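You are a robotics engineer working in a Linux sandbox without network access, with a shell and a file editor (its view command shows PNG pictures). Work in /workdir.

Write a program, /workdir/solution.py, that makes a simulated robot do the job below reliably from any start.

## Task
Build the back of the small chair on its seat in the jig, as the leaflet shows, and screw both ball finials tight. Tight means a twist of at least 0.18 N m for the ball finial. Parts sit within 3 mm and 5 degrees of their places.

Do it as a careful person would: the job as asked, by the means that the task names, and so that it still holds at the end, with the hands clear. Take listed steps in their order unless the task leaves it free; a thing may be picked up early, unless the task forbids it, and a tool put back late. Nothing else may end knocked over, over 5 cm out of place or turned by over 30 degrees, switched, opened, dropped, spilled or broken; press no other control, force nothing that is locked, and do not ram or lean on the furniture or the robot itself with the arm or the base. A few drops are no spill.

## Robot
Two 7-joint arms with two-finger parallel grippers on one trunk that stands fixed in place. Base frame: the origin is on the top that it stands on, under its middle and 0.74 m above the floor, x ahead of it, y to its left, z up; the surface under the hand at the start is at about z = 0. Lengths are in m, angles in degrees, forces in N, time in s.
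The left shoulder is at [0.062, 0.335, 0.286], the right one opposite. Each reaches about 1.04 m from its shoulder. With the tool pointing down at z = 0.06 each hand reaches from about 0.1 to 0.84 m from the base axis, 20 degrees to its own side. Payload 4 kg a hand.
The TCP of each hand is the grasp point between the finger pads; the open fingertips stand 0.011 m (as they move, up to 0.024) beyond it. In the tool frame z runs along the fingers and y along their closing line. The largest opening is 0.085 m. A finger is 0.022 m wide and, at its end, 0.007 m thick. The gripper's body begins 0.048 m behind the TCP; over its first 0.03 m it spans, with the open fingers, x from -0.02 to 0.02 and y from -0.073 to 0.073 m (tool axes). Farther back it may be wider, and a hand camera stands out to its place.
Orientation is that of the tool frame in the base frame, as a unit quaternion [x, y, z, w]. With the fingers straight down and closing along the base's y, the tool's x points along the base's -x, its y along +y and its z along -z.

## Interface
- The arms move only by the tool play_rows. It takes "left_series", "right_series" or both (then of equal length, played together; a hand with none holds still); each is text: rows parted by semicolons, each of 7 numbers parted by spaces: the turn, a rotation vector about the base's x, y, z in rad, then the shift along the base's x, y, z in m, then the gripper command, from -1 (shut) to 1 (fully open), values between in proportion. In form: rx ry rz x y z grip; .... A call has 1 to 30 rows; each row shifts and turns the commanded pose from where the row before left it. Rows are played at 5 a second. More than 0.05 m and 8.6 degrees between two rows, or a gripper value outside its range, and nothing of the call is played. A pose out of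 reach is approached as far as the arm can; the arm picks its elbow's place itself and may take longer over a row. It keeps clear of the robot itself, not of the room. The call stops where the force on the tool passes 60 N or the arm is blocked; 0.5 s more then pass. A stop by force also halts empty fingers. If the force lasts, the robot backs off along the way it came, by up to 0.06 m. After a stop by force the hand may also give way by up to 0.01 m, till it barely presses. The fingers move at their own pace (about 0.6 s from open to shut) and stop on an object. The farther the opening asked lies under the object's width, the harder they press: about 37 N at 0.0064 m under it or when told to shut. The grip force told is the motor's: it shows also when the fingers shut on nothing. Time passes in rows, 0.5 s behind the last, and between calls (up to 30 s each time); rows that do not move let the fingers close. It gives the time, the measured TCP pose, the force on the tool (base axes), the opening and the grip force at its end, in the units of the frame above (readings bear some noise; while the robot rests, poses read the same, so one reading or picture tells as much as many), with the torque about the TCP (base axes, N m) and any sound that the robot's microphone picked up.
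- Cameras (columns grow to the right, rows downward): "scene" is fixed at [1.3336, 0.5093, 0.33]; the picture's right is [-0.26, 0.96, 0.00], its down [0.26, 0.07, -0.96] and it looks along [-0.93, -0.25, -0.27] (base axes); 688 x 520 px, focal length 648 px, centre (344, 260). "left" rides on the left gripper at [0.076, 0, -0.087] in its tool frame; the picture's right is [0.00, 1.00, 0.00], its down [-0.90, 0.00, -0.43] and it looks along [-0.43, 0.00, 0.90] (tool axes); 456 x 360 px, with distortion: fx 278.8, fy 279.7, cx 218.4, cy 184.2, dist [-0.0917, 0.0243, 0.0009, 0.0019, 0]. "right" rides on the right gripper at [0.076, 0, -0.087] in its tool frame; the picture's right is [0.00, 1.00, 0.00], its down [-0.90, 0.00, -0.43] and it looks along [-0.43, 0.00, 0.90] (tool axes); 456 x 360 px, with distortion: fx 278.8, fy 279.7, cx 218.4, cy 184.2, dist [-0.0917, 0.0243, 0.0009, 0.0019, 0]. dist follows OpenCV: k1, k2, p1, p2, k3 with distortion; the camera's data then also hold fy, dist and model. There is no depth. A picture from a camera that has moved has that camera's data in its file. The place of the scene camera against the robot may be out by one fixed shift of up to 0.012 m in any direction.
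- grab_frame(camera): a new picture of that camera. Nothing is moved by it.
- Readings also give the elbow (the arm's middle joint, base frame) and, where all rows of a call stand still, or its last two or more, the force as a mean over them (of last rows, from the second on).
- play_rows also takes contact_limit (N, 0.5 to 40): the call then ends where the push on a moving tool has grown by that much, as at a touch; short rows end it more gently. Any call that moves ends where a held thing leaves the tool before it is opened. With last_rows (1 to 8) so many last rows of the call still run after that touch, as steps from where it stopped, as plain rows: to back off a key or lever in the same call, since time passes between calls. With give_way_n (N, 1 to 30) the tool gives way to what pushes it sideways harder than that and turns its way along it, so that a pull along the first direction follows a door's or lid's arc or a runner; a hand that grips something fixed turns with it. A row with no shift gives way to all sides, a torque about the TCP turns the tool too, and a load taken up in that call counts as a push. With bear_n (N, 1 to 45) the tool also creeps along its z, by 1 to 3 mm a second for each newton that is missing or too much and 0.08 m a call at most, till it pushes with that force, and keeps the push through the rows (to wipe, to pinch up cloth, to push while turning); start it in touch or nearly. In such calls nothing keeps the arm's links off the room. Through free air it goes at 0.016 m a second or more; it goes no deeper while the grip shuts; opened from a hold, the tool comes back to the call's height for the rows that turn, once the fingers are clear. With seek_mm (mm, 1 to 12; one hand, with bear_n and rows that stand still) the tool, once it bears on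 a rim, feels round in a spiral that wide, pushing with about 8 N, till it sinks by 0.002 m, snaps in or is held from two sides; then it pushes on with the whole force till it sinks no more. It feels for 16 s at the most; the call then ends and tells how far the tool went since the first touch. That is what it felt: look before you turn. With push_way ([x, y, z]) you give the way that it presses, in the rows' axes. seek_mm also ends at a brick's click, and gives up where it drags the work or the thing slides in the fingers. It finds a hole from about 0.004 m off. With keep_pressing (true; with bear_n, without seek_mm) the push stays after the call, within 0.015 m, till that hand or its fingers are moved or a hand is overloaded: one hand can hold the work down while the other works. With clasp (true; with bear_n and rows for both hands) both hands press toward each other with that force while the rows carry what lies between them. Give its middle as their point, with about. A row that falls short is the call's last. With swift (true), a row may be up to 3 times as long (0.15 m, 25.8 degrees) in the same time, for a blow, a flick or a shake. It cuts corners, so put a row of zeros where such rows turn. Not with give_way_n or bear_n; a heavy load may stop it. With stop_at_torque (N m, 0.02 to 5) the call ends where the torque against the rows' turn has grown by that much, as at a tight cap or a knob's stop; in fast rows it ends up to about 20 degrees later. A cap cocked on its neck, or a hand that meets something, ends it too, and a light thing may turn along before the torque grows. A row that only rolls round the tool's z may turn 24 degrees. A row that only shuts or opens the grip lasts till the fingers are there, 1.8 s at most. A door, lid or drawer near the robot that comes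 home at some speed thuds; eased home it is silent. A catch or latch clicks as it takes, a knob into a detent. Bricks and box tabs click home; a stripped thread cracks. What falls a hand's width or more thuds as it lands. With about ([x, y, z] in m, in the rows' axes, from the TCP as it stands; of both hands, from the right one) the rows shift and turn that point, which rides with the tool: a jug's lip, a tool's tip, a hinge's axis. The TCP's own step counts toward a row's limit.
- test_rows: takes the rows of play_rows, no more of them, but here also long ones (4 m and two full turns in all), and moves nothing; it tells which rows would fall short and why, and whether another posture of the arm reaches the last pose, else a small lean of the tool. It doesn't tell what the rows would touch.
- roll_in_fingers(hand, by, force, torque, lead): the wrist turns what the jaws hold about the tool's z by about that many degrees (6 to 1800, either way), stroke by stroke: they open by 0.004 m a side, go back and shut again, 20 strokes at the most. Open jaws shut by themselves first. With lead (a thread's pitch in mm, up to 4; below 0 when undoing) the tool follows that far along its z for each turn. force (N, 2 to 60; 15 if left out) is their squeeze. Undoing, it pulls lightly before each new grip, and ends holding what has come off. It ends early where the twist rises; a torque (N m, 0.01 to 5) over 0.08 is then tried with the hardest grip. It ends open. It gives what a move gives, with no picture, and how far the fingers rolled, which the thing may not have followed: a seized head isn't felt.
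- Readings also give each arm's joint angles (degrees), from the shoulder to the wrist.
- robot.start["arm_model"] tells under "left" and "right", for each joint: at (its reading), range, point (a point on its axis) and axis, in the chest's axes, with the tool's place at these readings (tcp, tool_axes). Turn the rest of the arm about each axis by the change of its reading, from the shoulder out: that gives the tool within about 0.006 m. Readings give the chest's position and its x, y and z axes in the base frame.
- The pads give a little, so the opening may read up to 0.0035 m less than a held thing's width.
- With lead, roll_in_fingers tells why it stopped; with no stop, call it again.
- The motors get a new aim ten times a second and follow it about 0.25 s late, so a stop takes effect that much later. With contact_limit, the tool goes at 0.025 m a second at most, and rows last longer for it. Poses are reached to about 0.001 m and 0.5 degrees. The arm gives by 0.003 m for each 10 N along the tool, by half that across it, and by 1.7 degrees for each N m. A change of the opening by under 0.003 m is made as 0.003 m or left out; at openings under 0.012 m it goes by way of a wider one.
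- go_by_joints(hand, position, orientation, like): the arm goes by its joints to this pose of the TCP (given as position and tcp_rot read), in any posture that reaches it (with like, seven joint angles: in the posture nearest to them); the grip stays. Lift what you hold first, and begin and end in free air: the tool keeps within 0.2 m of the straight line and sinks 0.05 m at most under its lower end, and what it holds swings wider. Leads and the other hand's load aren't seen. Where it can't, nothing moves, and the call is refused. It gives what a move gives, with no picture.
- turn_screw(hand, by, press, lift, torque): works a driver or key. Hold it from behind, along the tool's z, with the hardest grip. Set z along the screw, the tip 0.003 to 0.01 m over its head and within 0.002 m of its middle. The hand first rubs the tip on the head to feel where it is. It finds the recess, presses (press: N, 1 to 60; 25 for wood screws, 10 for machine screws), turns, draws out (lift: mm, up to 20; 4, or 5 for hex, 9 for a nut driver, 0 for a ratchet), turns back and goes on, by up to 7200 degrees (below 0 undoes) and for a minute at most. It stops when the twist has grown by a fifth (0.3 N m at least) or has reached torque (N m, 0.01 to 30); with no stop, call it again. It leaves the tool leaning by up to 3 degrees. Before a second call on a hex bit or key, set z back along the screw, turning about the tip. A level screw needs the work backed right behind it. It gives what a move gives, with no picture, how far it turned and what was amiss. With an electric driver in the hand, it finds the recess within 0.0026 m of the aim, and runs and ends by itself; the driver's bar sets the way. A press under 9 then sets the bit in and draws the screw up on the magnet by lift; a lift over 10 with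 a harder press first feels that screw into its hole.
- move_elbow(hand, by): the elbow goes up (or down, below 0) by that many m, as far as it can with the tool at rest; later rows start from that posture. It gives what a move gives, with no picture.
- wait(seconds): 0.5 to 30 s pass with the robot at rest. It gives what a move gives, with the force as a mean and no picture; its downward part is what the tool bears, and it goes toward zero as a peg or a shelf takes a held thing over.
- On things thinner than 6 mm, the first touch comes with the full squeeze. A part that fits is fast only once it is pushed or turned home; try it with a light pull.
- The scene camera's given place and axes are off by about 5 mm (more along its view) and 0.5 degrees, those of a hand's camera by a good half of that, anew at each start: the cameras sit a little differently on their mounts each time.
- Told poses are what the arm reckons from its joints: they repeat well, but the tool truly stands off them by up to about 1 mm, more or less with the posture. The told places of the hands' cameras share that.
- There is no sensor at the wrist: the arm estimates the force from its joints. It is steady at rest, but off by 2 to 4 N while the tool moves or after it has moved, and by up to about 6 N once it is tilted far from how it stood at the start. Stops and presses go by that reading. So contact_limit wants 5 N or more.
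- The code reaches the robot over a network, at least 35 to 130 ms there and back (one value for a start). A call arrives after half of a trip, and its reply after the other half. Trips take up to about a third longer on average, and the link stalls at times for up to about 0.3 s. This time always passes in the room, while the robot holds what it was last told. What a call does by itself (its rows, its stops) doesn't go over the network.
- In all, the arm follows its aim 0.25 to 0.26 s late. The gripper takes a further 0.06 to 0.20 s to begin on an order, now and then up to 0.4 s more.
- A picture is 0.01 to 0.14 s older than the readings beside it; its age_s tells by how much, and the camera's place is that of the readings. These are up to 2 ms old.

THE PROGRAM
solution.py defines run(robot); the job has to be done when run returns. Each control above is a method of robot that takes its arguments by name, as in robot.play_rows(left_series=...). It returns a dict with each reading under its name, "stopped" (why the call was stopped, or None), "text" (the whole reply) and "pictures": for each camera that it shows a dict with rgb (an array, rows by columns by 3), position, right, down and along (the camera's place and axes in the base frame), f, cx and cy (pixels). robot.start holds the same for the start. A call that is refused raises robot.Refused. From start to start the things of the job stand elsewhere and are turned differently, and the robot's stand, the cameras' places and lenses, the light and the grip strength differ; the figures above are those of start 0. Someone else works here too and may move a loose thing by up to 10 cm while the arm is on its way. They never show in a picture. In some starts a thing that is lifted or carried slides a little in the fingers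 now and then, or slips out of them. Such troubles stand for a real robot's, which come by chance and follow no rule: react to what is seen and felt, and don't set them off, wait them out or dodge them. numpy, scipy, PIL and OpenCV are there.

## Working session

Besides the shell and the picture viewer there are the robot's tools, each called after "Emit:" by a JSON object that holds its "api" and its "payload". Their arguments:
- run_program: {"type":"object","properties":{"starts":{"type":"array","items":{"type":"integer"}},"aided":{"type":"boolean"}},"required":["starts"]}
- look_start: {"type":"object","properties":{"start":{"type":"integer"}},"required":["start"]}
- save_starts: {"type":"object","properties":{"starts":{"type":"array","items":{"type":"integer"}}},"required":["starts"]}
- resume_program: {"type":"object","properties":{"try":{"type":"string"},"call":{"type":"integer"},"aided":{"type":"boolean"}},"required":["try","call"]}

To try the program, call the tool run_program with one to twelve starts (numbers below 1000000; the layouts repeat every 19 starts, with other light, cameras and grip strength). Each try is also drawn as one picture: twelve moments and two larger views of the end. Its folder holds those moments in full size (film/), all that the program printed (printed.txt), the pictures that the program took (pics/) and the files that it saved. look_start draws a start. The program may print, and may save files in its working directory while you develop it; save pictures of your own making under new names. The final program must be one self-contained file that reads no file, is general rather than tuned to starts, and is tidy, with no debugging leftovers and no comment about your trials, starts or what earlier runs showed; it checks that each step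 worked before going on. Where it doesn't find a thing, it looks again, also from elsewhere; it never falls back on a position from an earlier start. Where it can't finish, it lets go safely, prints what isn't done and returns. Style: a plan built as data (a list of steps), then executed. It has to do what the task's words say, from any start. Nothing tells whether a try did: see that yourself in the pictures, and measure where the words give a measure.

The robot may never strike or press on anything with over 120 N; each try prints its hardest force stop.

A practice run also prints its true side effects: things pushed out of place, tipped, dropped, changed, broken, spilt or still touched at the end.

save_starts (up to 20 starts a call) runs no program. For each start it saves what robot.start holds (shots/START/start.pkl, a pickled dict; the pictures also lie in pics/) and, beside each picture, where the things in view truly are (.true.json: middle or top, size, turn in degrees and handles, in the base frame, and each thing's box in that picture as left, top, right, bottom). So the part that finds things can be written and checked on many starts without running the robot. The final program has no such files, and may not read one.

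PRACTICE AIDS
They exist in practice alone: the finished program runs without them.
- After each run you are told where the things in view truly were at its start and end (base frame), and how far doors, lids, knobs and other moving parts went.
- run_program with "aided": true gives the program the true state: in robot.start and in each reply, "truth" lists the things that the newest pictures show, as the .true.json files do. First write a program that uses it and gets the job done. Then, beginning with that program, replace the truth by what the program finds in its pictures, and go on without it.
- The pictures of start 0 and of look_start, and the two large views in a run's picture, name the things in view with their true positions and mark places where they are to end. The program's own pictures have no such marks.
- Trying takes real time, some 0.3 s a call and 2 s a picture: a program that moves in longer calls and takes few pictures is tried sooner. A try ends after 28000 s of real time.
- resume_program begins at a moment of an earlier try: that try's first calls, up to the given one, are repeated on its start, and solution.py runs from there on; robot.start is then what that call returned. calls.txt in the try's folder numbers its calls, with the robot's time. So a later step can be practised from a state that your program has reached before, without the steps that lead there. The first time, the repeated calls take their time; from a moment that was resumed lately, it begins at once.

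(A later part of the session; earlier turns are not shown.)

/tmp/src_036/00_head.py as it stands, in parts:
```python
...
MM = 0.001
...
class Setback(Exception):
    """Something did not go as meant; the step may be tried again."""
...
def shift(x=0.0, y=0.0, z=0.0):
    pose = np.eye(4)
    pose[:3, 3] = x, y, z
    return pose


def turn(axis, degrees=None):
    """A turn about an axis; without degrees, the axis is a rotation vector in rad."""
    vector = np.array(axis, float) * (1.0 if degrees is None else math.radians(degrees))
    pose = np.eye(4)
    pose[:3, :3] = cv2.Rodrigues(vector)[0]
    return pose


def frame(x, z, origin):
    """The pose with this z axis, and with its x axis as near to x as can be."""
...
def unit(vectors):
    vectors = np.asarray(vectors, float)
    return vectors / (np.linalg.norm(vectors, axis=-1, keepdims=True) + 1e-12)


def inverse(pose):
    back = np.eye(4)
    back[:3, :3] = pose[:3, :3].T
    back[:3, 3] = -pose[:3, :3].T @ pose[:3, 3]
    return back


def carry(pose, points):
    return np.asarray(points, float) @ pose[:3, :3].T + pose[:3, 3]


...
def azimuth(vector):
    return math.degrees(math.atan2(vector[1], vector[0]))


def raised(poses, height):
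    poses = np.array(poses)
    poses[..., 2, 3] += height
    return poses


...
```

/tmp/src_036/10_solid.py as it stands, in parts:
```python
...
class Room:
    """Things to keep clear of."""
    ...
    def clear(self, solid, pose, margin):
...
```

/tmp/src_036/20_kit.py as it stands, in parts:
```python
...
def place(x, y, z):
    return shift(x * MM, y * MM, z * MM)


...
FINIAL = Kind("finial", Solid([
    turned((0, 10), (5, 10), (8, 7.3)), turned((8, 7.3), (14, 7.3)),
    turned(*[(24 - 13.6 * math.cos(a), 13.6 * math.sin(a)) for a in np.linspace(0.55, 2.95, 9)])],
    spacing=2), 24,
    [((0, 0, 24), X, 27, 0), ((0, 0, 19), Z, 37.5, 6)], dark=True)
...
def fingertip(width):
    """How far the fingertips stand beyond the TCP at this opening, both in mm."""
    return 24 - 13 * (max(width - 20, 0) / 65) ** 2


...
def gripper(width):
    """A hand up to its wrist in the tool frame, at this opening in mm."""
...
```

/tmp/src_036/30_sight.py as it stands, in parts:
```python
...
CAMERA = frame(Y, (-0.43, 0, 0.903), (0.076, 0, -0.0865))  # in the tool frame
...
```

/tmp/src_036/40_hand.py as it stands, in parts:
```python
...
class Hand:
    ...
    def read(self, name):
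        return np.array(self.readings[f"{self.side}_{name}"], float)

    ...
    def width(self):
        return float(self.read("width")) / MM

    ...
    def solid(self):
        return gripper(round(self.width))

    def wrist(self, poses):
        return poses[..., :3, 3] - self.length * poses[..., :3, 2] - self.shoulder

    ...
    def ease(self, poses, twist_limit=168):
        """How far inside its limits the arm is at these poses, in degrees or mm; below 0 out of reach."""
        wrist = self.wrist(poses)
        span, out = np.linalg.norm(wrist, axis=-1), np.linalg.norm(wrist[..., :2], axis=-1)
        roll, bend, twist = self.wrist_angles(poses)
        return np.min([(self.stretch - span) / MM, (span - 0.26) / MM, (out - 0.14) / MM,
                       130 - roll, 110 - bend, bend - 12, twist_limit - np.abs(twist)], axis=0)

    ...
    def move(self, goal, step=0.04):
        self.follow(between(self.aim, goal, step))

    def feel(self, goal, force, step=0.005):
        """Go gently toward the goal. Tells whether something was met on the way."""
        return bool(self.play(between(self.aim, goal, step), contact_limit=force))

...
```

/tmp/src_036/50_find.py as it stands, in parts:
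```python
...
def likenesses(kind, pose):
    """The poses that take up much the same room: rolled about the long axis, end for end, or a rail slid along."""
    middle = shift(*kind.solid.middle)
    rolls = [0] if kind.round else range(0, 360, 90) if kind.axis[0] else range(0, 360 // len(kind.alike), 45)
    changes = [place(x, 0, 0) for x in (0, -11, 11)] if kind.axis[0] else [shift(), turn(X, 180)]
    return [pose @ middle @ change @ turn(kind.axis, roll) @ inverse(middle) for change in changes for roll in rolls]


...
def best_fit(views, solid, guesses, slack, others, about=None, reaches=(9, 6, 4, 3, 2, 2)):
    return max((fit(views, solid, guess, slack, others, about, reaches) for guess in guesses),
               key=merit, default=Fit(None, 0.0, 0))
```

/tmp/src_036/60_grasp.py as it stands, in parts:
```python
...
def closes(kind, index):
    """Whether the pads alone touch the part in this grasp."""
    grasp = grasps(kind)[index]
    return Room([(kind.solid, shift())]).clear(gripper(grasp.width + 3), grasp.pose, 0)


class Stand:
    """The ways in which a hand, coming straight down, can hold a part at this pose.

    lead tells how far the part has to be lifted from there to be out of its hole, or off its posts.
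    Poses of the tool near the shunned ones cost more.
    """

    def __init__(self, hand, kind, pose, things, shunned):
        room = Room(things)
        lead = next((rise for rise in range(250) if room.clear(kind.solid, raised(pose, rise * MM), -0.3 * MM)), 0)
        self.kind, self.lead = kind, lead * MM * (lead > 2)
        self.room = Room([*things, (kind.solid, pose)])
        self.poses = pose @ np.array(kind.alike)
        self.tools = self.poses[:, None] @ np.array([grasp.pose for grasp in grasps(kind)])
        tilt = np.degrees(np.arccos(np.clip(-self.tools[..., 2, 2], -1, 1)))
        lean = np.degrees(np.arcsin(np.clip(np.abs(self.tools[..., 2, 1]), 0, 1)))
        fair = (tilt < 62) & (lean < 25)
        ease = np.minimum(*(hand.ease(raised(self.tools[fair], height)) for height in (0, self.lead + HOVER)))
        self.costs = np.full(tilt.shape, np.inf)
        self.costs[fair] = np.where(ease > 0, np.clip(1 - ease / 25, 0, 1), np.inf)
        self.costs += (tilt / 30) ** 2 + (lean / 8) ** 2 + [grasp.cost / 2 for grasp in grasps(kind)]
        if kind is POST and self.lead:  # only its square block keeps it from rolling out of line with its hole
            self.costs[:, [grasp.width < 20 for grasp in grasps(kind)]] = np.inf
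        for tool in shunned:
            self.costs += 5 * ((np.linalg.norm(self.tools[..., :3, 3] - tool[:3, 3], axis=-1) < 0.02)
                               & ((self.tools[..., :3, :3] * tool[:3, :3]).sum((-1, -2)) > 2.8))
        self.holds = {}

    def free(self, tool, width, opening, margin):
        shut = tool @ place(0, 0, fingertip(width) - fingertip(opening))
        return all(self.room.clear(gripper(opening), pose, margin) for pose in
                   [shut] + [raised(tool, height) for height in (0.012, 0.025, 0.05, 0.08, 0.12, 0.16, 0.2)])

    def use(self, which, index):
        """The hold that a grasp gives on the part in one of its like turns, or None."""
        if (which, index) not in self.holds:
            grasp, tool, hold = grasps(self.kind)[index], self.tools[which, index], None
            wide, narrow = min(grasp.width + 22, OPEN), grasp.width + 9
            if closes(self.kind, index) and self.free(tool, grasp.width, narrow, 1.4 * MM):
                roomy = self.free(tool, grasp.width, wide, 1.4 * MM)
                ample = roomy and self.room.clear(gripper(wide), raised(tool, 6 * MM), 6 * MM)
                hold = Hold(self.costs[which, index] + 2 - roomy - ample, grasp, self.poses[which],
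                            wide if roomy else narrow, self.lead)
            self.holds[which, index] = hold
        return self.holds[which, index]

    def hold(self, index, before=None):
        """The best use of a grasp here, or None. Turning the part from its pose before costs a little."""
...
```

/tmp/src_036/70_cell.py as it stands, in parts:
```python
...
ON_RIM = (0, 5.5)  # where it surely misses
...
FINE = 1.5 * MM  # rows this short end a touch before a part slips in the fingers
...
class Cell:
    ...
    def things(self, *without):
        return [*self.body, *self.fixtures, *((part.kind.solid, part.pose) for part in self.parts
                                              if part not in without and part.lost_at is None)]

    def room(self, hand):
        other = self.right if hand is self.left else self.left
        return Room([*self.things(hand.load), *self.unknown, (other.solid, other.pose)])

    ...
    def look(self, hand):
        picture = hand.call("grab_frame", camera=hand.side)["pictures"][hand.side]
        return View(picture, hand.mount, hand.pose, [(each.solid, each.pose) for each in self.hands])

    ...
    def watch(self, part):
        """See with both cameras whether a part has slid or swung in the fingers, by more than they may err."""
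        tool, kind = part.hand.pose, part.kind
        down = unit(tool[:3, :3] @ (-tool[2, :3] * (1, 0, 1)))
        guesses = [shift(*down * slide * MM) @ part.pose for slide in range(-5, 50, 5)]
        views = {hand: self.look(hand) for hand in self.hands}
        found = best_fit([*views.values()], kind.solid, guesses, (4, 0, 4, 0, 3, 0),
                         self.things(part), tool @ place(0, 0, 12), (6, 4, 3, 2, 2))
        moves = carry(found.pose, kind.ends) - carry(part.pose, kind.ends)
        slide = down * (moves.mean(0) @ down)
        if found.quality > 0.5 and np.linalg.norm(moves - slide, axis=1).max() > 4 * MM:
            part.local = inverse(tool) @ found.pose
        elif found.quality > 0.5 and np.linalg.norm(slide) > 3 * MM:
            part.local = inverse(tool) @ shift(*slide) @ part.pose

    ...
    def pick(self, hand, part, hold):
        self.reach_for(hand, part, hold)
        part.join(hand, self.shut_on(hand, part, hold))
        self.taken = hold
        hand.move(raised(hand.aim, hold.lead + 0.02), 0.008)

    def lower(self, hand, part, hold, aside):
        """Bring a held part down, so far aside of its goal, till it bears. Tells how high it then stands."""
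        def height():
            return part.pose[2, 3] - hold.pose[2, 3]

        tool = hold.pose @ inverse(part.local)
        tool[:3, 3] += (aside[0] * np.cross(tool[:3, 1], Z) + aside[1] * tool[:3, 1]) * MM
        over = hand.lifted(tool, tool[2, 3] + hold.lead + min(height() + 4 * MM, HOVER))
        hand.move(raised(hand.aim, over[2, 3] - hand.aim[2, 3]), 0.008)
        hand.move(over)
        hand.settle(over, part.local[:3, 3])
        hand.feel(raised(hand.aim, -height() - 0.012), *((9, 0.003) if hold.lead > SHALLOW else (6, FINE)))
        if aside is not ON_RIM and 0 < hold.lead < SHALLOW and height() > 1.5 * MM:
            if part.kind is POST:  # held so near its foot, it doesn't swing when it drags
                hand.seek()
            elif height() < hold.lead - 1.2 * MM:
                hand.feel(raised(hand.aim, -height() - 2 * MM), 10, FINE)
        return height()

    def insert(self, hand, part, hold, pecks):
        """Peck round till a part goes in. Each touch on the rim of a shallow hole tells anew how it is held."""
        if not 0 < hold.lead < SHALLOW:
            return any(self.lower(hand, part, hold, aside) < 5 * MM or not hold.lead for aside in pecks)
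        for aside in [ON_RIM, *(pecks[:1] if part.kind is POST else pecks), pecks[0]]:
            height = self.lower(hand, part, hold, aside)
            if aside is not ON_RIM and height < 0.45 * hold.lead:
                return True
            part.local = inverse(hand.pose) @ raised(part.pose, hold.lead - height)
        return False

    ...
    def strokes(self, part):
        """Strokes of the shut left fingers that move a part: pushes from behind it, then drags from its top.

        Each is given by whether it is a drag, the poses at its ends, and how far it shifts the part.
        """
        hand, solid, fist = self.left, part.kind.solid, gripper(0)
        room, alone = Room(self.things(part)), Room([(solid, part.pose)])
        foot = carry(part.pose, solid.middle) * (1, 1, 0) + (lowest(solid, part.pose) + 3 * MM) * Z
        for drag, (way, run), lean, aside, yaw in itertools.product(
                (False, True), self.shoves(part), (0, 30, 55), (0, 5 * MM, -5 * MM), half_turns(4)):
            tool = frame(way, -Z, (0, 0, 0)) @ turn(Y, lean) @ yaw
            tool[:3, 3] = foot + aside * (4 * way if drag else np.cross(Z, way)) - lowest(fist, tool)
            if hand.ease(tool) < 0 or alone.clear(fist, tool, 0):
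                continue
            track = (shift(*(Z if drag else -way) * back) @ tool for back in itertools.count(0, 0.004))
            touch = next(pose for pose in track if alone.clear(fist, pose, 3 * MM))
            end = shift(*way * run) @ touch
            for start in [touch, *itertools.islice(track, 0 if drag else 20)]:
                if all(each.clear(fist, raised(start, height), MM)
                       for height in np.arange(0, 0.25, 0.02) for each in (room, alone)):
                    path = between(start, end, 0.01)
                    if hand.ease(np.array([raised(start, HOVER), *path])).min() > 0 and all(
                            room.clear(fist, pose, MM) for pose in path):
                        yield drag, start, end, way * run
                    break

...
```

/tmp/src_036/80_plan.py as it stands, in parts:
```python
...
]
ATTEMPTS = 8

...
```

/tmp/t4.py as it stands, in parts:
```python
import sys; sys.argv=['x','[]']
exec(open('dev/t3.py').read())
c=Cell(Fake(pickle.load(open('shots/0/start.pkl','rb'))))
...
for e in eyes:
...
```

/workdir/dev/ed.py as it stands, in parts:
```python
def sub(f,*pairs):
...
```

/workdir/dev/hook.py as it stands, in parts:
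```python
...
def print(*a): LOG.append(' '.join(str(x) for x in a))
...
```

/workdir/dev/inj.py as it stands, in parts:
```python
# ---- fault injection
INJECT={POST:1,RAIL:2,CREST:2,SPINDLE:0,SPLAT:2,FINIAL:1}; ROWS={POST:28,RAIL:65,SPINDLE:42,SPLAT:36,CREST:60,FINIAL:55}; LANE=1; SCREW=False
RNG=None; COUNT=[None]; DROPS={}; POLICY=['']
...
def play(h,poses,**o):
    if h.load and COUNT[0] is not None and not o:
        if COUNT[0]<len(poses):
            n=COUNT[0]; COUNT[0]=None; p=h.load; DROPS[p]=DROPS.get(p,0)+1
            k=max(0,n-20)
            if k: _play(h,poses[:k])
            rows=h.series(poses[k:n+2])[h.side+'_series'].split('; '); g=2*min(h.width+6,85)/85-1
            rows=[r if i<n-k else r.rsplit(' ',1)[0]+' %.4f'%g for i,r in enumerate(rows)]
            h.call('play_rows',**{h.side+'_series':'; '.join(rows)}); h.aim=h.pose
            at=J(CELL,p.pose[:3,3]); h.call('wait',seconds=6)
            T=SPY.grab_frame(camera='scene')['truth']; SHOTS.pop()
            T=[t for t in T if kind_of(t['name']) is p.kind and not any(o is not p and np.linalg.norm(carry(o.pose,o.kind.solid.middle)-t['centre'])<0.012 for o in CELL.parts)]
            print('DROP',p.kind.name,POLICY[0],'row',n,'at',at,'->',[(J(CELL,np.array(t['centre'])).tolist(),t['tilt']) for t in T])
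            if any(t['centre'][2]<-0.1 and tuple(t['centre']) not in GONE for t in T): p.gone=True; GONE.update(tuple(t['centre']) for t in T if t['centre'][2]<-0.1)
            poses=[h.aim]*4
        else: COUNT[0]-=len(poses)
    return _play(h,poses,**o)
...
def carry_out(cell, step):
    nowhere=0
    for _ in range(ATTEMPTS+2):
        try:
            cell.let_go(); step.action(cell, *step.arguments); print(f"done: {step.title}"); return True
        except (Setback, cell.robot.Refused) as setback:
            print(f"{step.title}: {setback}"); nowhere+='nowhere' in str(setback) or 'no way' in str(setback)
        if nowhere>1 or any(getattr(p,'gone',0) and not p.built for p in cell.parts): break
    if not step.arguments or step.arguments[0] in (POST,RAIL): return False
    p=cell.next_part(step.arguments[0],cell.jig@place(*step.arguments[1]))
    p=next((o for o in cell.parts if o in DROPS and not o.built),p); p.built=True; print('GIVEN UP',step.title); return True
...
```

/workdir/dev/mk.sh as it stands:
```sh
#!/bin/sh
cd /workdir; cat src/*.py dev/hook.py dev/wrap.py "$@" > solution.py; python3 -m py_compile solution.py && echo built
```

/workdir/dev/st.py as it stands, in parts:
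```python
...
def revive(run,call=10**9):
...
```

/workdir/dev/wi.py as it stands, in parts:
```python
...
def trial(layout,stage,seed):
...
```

View /tmp/m.png

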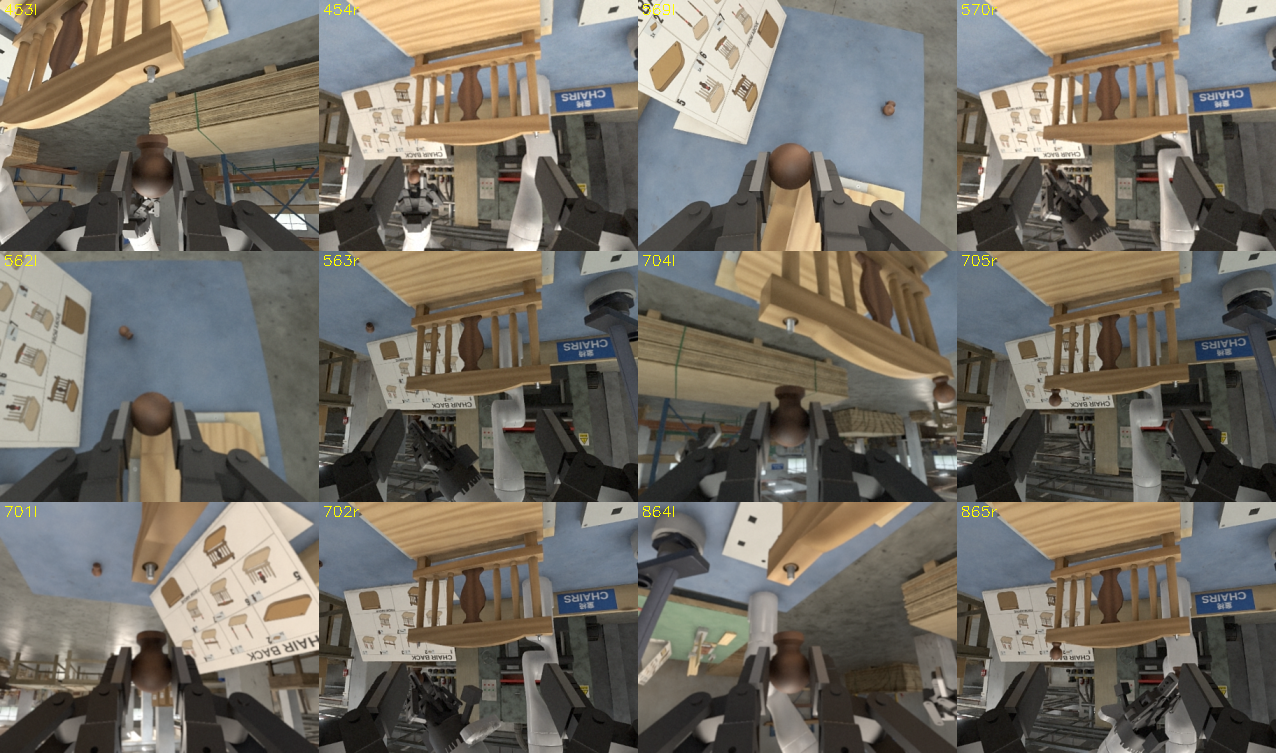

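```bash
cd /workdir; cat dev/ed.py; cat > /tmp/e.py <<'E'
exec(open('dev/ed.py').read())
sub('src/60_grasp.py',
("""        room = Room(things)
        lead = next((rise for rise in range(250) if room.clear(kind.solid, raised(pose, rise * MM), -0.3 * MM)), 0)
        self.kind, self.lead = kind, lead * MM * (lead > 2)
        self.room = Room([*things, (kind.solid, pose)])
""","""        self.others, self.room = Room(things), Room([*things, (kind.solid, pose)])
        lead = next((mm for mm in range(250) if self.others.clear(kind.solid, raised(pose, mm * MM), -0.3 * MM)), 0)
        self.kind, self.lead = kind, lead * MM * (lead > 2)
"""),
("""    def free(self, tool, width, opening, margin):
        shut = tool @ place(0, 0, fingertip(width) - fingertip(opening))
        return all(self.room.clear(gripper(opening), pose, margin) for pose in
                   [shut] + [raised(tool, height) for height in (0.012, 0.025, 0.05, 0.08, 0.12, 0.16, 0.2)])

""",""),
("""            if closes(self.kind, index) and self.free(tool, grasp.width, narrow, 1.4 * MM):
                roomy = self.free(tool, grasp.width, wide, 1.4 * MM)
""","""            if (closes(self.kind, index) and free_above(self.room, tool, grasp.width, narrow)
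                    and free_above(self.others, tool, grasp.width, max(grasp.width - 8, 0))):
                roomy = free_above(self.room, tool, grasp.width, wide)
"""),
("""class Stand:
""","""def free_above(room, tool, width, opening):
    \"\"\"Whether a hand with this opening stays clear on its way down to a grasp of this width.\"\"\"
    shut = tool @ place(0, 0, fingertip(width) - fingertip(opening))
    return all(room.clear(gripper(opening), pose, 1.4 * MM) for pose in
               [shut] + [raised(tool, height) for height in (0.012, 0.025, 0.05, 0.08, 0.12, 0.16, 0.2)])


class Stand:
"""))
sub('src/50_find.py',
("""    \"\"\"The poses that take up much the same room: rolled about the long axis, end for end, or a rail slid along.\"\"\"""",
 """    \"\"\"The poses that take up much the same room: rolled about the long axis, slid along it, or end for end.\"\"\""""),
("""    changes = [place(x, 0, 0) for x in (0, -11, 11)] if kind.axis[0] else [shift(), turn(X, 180)]
    return [pose @ middle @ change @ turn(kind.axis, roll) @ inverse(middle) for change in changes for roll in rolls]
""","""    slides, flips = [0] if kind.dark else [0, -11, 11], [0] if kind.axis[0] else [0, 180]
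    return [pose @ middle @ place(*slide * kind.axis) @ turn(X, flip) @ turn(kind.axis, roll) @ inverse(middle)
            for slide, flip, roll in itertools.product(slides, flips, rolls)]
"""))
sub('src/70_cell.py',
("""        views = {hand: self.look(hand) for hand in self.hands}
        found = best_fit([*views.values()], kind.solid, guesses, (4, 0, 4, 0, 3, 0),
                         self.things(part), tool @ place(0, 0, 12), (6, 4, 3, 2, 2))
        moves = carry(found.pose, kind.ends) - carry(part.pose, kind.ends)
        slide = down * (moves.mean(0) @ down)
        if found.quality > 0.5 and np.linalg.norm(moves - slide, axis=1).max() > 4 * MM:
            part.local = inverse(tool) @ found.pose
        elif found.quality > 0.5 and np.linalg.norm(slide) > 3 * MM:
""","""        pose, quality, _ = best_fit([*map(self.look, self.hands)], kind.solid, guesses, (4, 0, 4, 0, 3, 0),
                                    self.things(part), tool @ place(0, 0, 12), (6, 4, 3, 2, 2))
        if kind is FINIAL:  # it hardly shows but in the hand's own camera, which can't tell its distance
            sight = unit(carry(pose, kind.solid.middle) - carry(tool, CAMERA[:3, 3]))
            pose = shift(*sight * (carry(part.pose - pose, kind.solid.middle) @ sight)) @ pose
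        moves = carry(pose, kind.ends) - carry(part.pose, kind.ends)
        slide = down * (moves.mean(0) @ down)
        if quality > 0.5 and np.linalg.norm(moves - slide, axis=1).max() > 4 * MM:
            part.local = inverse(tool) @ pose
        elif quality > 0.5 and np.linalg.norm(slide) > 3 * MM:
"""),
("""        self.taken = hold
        hand.move(raised(hand.aim, hold.lead + 0.02), 0.008)
""","""        self.taken = hold
        if hold.lead and 0.94 < part.pose[2, 2] < 0.999:  # cocked in a hole, it would lift what it stands in
            foot = shift(*part.pose[:3, 3] + 6 * MM * Z)
            hand.feel(foot @ turn(np.cross(part.pose[:3, 2], Z)) @ inverse(foot) @ hand.aim, 10)
        hand.move(raised(hand.aim, hold.lead + 0.02), 0.008)
"""),
("""            return any(self.lower(hand, part, hold, aside) < 5 * MM or not hold.lead for aside in pecks)
""","""            return any(self.lower(hand, part, hold, aside) < 5 * MM or not hold.lead for aside in pecks)
"""),
("height < 0.45 * hold.lead","height < 0.3 * hold.lead"),
("""                hand.feel(raised(hand.aim, -height() - 2 * MM), 10, FINE)
        return height()
""","""                hand.feel(raised(hand.aim, -height() - 2 * MM), 10, FINE)
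        if aside is not ON_RIM and hold.lead and height() < -8 * MM:
            raise Setback(f"the {part.kind.name} finds nothing to bear on")
        return height()
"""))
E
python3 /tmp/e.py; grep -h "lower (" runs/03[456]*/log.txt | grep -v "(0, 5.5)" | awk '{for(i=1;i<=NF;i++) if($i=="h" && $(i+1)<-2.5) print $(i+1),"of",$(i+3)}' | sort | uniq -c | sort -k4,4n -k2,2n | head -30
```

```text
def sub(f,*pairs):
    f='/workdir/'+f; s=open(f).read()
    for a,b in pairs:
        if isinstance(a,tuple):
            i=s.index(a[0]); j=s.index(a[1],i) if a[1] else len(s); s=s[:i]+b+s[j:]
        else:
            assert s.count(a)==1,(f,a,s.count(a)); s=s.replace(a,b)
    open(f,'w').write(s)
      1 -3.2 of 0
      1 -13.1 of 12
      1 -12.8 of 12
      2 -12.6 of 12
      1 -11.8 of 12
      1 -24.4 of 18
      1 -23.0 of 18
      1 -15.4 of 18
      1 -3.5 of 18
```

```bash
cd /workdir; grep -B4 -A3 -E "h -(2[34]\.[04]|15\.4|3\.5) of 18" runs/03[456]*/log.txt | cut -c6-220
```

```text
035_start110/log.txt-   [87 153s] follow failed 24 goal [0.47 0.3  0.13] [-0.5  -0.5  -0.71] miss [-94.8 -95.9   7.8] 0.2 q [  5.  44. -35. 130. -45.  30. -36.] [-16.  43. -19. 101. -19.  72. -35.] min ease 18 : [[1
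035_start110/log.txt-first post: the left hand did not arrive: out of reach
035_start110/log.txt-   [93 161s] lower (0, 5.5) h 61.9 of 18 w 17.5
035_start110/log.txt-   [98] STOP stopped in row 2 (left hand): it sank and bears again, or is held from two sides; the commanded pose is now the measured one
035_start110/log.txt:   [98 178s] lower (0, 0) h -24.4 of 18 w 17.2
035_start110/log.txt-   [112 196s] confirm post False q0.25 n497 err[50.8 50.4 -0.5] tilt0/0
035_start110/log.txt-   [126 216s] search post [('0.87', 742), ('0.87', 742), ('0.55', 709)]
035_start110/log.txt-   [138 238s] confirm post True q0.86 n541 err[ 0.2 -0.3 -0.4] tilt92/92

035_start115/log.txt-   [84 153s] follow failed 24 goal [0.47 0.3  0.13] [-0.5  -0.5  -0.71] miss [-14.8 -13.7   6.5] 0.2 q [  5.  44. -34. 130. -46.  30. -35.] [-20.  51. -14.  81. -15.  86. -32.] min ease 18 : [[1
035_start115/log.txt-first post: the left hand did not arrive: out of reach
035_start115/log.txt-   [92 164s] lower (0, 5.5) h 61.3 of 18 w 17.5
035_start115/log.txt-   [99] STOP stopped in row 2 (left hand): the held thing left the tool; the commanded pose is now the measured one
035_start115/log.txt:   [99 182s] lower (0, 0) h -15.4 of 18 w 0.0
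035_start115/log.txt-   [113 200s] confirm post False q0.28 n529 err[50.2 50.4 -0.5] tilt0/0
035_start115/log.txt-   [121] go_by_joints None 
035_start115/log.txt-   [132 227s] search post [('0.86', 745), ('0.86', 744), ('0.86', 744)]

035_start116/log.txt-   [86 141s] follow failed 24 goal [0.47 0.3  0.13] [-0.5  -0.5  -0.71] miss [-227.8 -234.8    7.3] 0.2 q [  5.  44. -34. 130. -45.  30. -35.] [ -3.  36. -28. 124. -35.  49. -39.] min ease 18 : 
035_start116/log.txt-first post: the left hand did not arrive: out of reach
035_start116/log.txt-   [96 149s] lower (0, 5.5) h 61.4 of 18 w 16.1
035_start116/log.txt-   [102] STOP stopped in row 2 (left hand): it sank and bears again, or is held from two sides; the commanded pose is now the measured one
035_start116/log.txt:   [102 163s] lower (0, 0) h -3.5 of 18 w 16.1
035_start116/log.txt-   [116 179s] confirm post False q0.26 n487 err[-9.4 -9.  40.5] tilt48/0
035_start116/log.txt-   [119] go_by_joints None 
035_start116/log.txt-   [135 212s] search post [('0.89', 679), ('0.89', 679), ('0.89', 679)]

035_start117/log.txt-   [85 150s] follow failed 24 goal [0.47 0.3  0.13] [-0.5  -0.5  -0.71] miss [-68.  -68.8   7.6] 0.2 q [  5.  44. -34. 129. -45.  30. -36.] [-18.  45. -18.  95. -17.  77. -34.] min ease 19 : [[1
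035_start117/log.txt-first post: the left hand did not arrive: out of reach
035_start117/log.txt-   [91 158s] lower (0, 5.5) h 62.2 of 18 w 17.6
035_start117/log.txt-   [95] STOP stopped in row 2 (left hand): it sank and bears again, or is held from two sides; the commanded pose is now the measured one
035_start117/log.txt:   [95 179s] lower (0, 0) h -23.0 of 18 w 17.3
035_start117/log.txt-   [109 197s] confirm post False q0.25 n526 err[51.6 49.6 -0.5] tilt0/0
035_start117/log.txt-   [127 227s] search post [('0.86', 767), ('0.86', 767), ('0.56', 779)]
035_start117/log.txt-   [138 248s] confirm post True q0.84 n543 err[ 0.8 -0.8 -0.3] tilt92/92
```

```bash
cd /workdir; export OMP_NUM_THREADS=1; (timeout 570 python3 dev/nom.py "range(19)" > /tmp/nom2.txt 2>&1 &); timeout 560 python3 dev/wi.py "[4,5,6,7,8,10,11,1,2]" "(0,45)" 2>&1 | cut -c1-220 | tail -20; diff <(cut -d' ' -f1-12 /tmp/nom.txt) <(cut -d' ' -f1-12 /tmp/nom2.txt) | head; python3 dev/res.py 036_start124 412 2
```

```text
33 11 finial FAIL [-29. 114.  50.] az-123 up83 {'ay to grasp the finial': 4} 140s
44 2 post FAIL [471. -89.  11.] az-141 up92 {'me to sit in its place': 1, ' way to grasp the post': 3} 5s
[(('finial', 'FAIL'), 1), (('finial', 'ok'), 9), (('post', 'FAIL'), 1), (('post', 'ok'), 9), (('spindle', 'ok'), 20), (('splat', 'ok'), 5)]
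12c12
< 11 po30:84/89/89 po25:67/104/104 lo59:90/95/95 sp42:50/54/74 sp41:50/59/74 sp39:62/65/74 sp40:50/74/74 sp36:74/85/94 cr61:84/90/120 fi68:49/139/215 fi60:50/82/215
---
> 11 po30:84/89/89 po25:67/104/104 lo59:90/95/95 sp42:50/54/74 sp41:50/59/74 sp39:62/65/74 sp40:50/74/74 sp36:74/85/94 cr61:84/90/120 fi70:50/140/228 fi60:50/82/215
built
resume at call 281
```

Emit:
{"api": "resume_program", "payload": {"try": "036_start124", "call": 412, "aided": true}}

```text
start 124: the program ran to its end; ended at 901 s after 131 calls; force stops 0; side effects: none; picture: runs/038_start124/film.png
truly, at the start (base frame, m): chair post middle [0.049, -0.12, 0.123], turned 45.0 degrees; chair post middle [0.099, -0.071, 0.123], turned 45.0 degrees; lower back rail middle [0.525, 0.217, 0.01], turned 137.0 degrees; turned spindle middle [0.073, -0.188, 0.084], turned 45.0 degrees; turned spindle middle [0.105, -0.157, 0.084], turned 45.0 degrees; turned spindle middle [0.136, -0.126, 0.084], turned 45.0 degrees; turned spindle middle [0.167, -0.095, 0.084], turned 45.0 degrees; vase splat middle [0.17, -0.191, 0.084], turned 45.0 degrees; arched crest rail middle [0.565, 0.277, 0.023], turned 142.0 degrees; ball finial middle [0.545, 0.404, 0.013], turned 65.0 degrees; ball finial middle [0.615, 0.438, 0.013], turned -121.0 degrees; leaflet middle [0.352, 0.52, 0.133], turned 29.0 degrees; small chair seat middle [0.361, 0.064, 0.025], turned 45.0 degrees
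truly, at the end (base frame, m): chair post middle [0.205, 0.042, 0.136], turned 45.0 degrees; chair post middle [0.382, 0.219, 0.136], turned 45.0 degrees; lower back rail middle [0.294, 0.131, 0.081], turned -135.0 degrees; turned spindle middle [0.232, 0.068, 0.151], turned 176.0 degrees; turned spindle middle [0.257, 0.094, 0.151], turned 45.0 degrees; turned spindle middle [0.33, 0.167, 0.151], turned 60.0 degrees; turned spindle middle [0.356, 0.193, 0.151], turned 75.0 degrees; vase splat middle [0.294, 0.131, 0.151], turned 45.0 degrees; arched crest rail middle [0.565, 0.277, 0.023], turned 142.0 degrees; ball finial middle [0.545, 0.404, 0.013], turned 65.0 degrees; ball finial middle [0.615, 0.438, 0.013], turned -121.0 degrees; small chair seat middle [0.361, 0.064, 0.025], turned 45.0 degrees; leaflet middle [0.352, 0.52, 0.133], turned 29.0 degrees
```

```bash
cd /workdir; python3 dev/lg.py 038_start124; ls runs | tail -3
```

```text
038_start124
done: restore
 [18 709s] search spindle [('0.57', 418), ('0.81', 81), ('0.91', 55)]
 [28 732s] confirm spindle False q0.41 n411 err[-37.2 1.2 -31.3] tilt0/9
 [40 748s] confirm spindle False q0.53 n190 err[ -33. -30.1 -101.7] tilt0/95
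 [53 762s] search spindle [('0.75', 950), ('0.74', 957), ('0.74', 953)]
 [66 808s] confirm spindle True q0.79 n395 err[-0.1 -0.3 0.3] tilt9/9
 [77 825s] picked spindle tilt 15 cost 0.8 open 34 width 11.5
 [85 834s] watch q0.75 n254 seen [-0.1 -0.1 -0.7] 0.7 err[-0.4 0.6 0.4] tilt0/0
   [89] lower/12: 12.2 -0.1
 [99 856s] inspect q0.73 n257 off [ 0.3 -0.9 0.2] err[-0.8 0.8 -1.4] tilt0/0
done: fourth spindle
 [108 868s] picked splat tilt 0 cost 0.0 open 30 width 8.0
 [116 876s] watch q0.74 n224 seen [0.5 0.5 0.6] 0.6 err[-1. 0.2 0.7] tilt0/0
   [120] lower/12: 12.3 0.0
 [129 898s] inspect q0.61 n228 off [0.4 0.4 0.2] err[-1. -0.2 -0.1] tilt0/0
done: splat
 [131 901s] end; cpu 47

036_start131
037_start124
038_start124
```

```bash
cd /workdir; export OMP_NUM_THREADS=1; cat > /tmp/a.py <<'E'
exec(open('dev/st.py').read())
c,S=revive('036_start124',900)
for h in c.hands: print(h.side,c.robot.start['arm_model'][h.side]['range'],h.senses)
for s in S:
    if 880<int(s['tag'])<935:
        c.left.readings.update(s['read']); h=c.left
        print(s['tag'],h.read('joint angles').round(),'az %.0f'%azimuth(h.wrist(h.pose)),(carry(inverse(c.jig),h.pose[:3,3])*1000).round())
E
python3 /tmp/a.py; grep -h "joint 1 at" runs/03[3-6]*/log.txt | wc -l; grep -l "joint 1 at" runs/03[3-6]*/log.txt; grep -h "test_rows" runs/03[3-6]*/log.txt | sed 's/.*(row [0-9]*: //; s/;.*//' | sort | uniq -c
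```

```text
left [[-175.0, 175.0], [-126.0, 126.0], [-175.0, 175.0], [2.0, 145.0], [-175.0, 175.0], [-117.0, 117.0], [-175.0, 175.0]] [-1.  1.]
right [[-175.0, 175.0], [-126.0, 126.0], [-175.0, 175.0], [2.0, 145.0], [-175.0, 175.0], [-117.0, 117.0], [-175.0, 175.0]] [ 1. -1.]
883 [ 39.   2. -32. 121.   1.  58. 139.] az -71 [-141.  157.  228.]
887 [77. 42. -6. 77.  8. 96.  5.] az -81 [-222.   75.  193.]
892 [ 165.   51.   39.  142.   42.   24. -176.] az -137 [-174.  197.   78.]
920 [141. -13.  63. 107.  12.  79. -81.] az -66 [-121.  136.  329.]
927 [ 17.   5.  34. 124. -26.  81. -32.] az 13 [ 47. 207. 260.]
933 [ 64.  -8.  -9. 109.  -1.  78. 138.] az -75 [-148.  183.  329.]
3
runs/036_start124/log.txt
      3 joint 1 at its end (1 is at the shoulder)
      1 joint 5, 7 at its end (1 is at the shoulder)
```

```bash
cd /workdir; export OMP_NUM_THREADS=1; cat > /tmp/e.py <<'E'
exec(open('dev/ed.py').read())
sub('src/40_hand.py',
("""        return np.min([(self.stretch - span) / MM, (span - 0.26) / MM, (out - 0.14) / MM,
                       130 - roll,""","""        bearing = np.degrees(np.arctan2(wrist[..., 1], wrist[..., 0]))
        return np.min([(self.stretch - span) / MM, (span - 0.26) / MM, (out - 0.14) / MM, 132 - np.abs(bearing),
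                       130 - roll,"""))
sub('src/70_cell.py',
("""            tool = frame(way, -Z, (0, 0, 0)) @ turn(Y, lean) @ yaw
""","""            tool = frame(way, -Z, (0, 0, 0)) @ turn(Y, -lean if drag else lean) @ yaw
"""))
sub('src/80_plan.py',("ATTEMPTS = 8","ATTEMPTS = 12"))
E
python3 /tmp/e.py; cat > /tmp/a.py <<'E'
import sys; sys.argv=['x']
exec(open('dev/wi.py').read())
for seed in (33,103,20,29):
    stages=[4,5,6,7,8,10,11,1,2] if seed!=29 else [3,9]
    c,p,g,th=trial(seed%19,stages[seed%len(stages)],seed); t0=time.time(); J=inverse(c.jig)
    s=next(c.strokes(p),None)
    print(seed,p.kind.name,(carry(J@p.pose,p.kind.solid.middle)*1000).round(),s and (s[0],((J@s[1])[:3,3]*1000).round(),(J@s[1])[:3,2].round(2),(J[:3,:3]@s[3]*1000).round()),'%.0fs'%(time.time()-t0),flush=True)
E
timeout 500 python3 /tmp/a.py
```

```text
33 finial [-29. 114.  50.] None 35s
103 splat [-33.  71.  41.] (False, array([-94.,  36.,  64.]), array([ 0.43,  0.25, -0.87]), array([26., 15.,  0.])) 6s
20 spindle [46. 35. 45.] (False, array([92.,  9., 64.]), array([ 0.,  0., -1.]), array([-26.,  15.,   0.])) 7s
29 crest rail [31. 90. 48.] (False, array([ 89., -11.,  64.]), array([ 0.,  0., -1.]), array([-15.,  26.,   0.])) 3s
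```

```bash
cd /workdir; sed -i 's/^INJECT={POST:1,RAIL:2,CREST:2,SPINDLE:0,SPLAT:2,FINIAL:1}/INJECT={POST:1,RAIL:1,CREST:2,SPINDLE:1,SPLAT:2,FINIAL:1}/; s/g=2\*min(h.width+6,85)/g=2*min(h.width+(22 if h.load.kind is POST else 6),85)/; s/for _ in range(ATTEMPTS+2)/for _ in range(ATTEMPTS)/' dev/inj.py; dev/mk.sh dev/inj.py; rm -rf /tmp/src_039; cp -r src /tmp/src_039; df -h /workdir | tail -1; du -sh runs
```

```text
built
/dev/vda        252G  7.0G   75G   9% /
4.7G	runs
```

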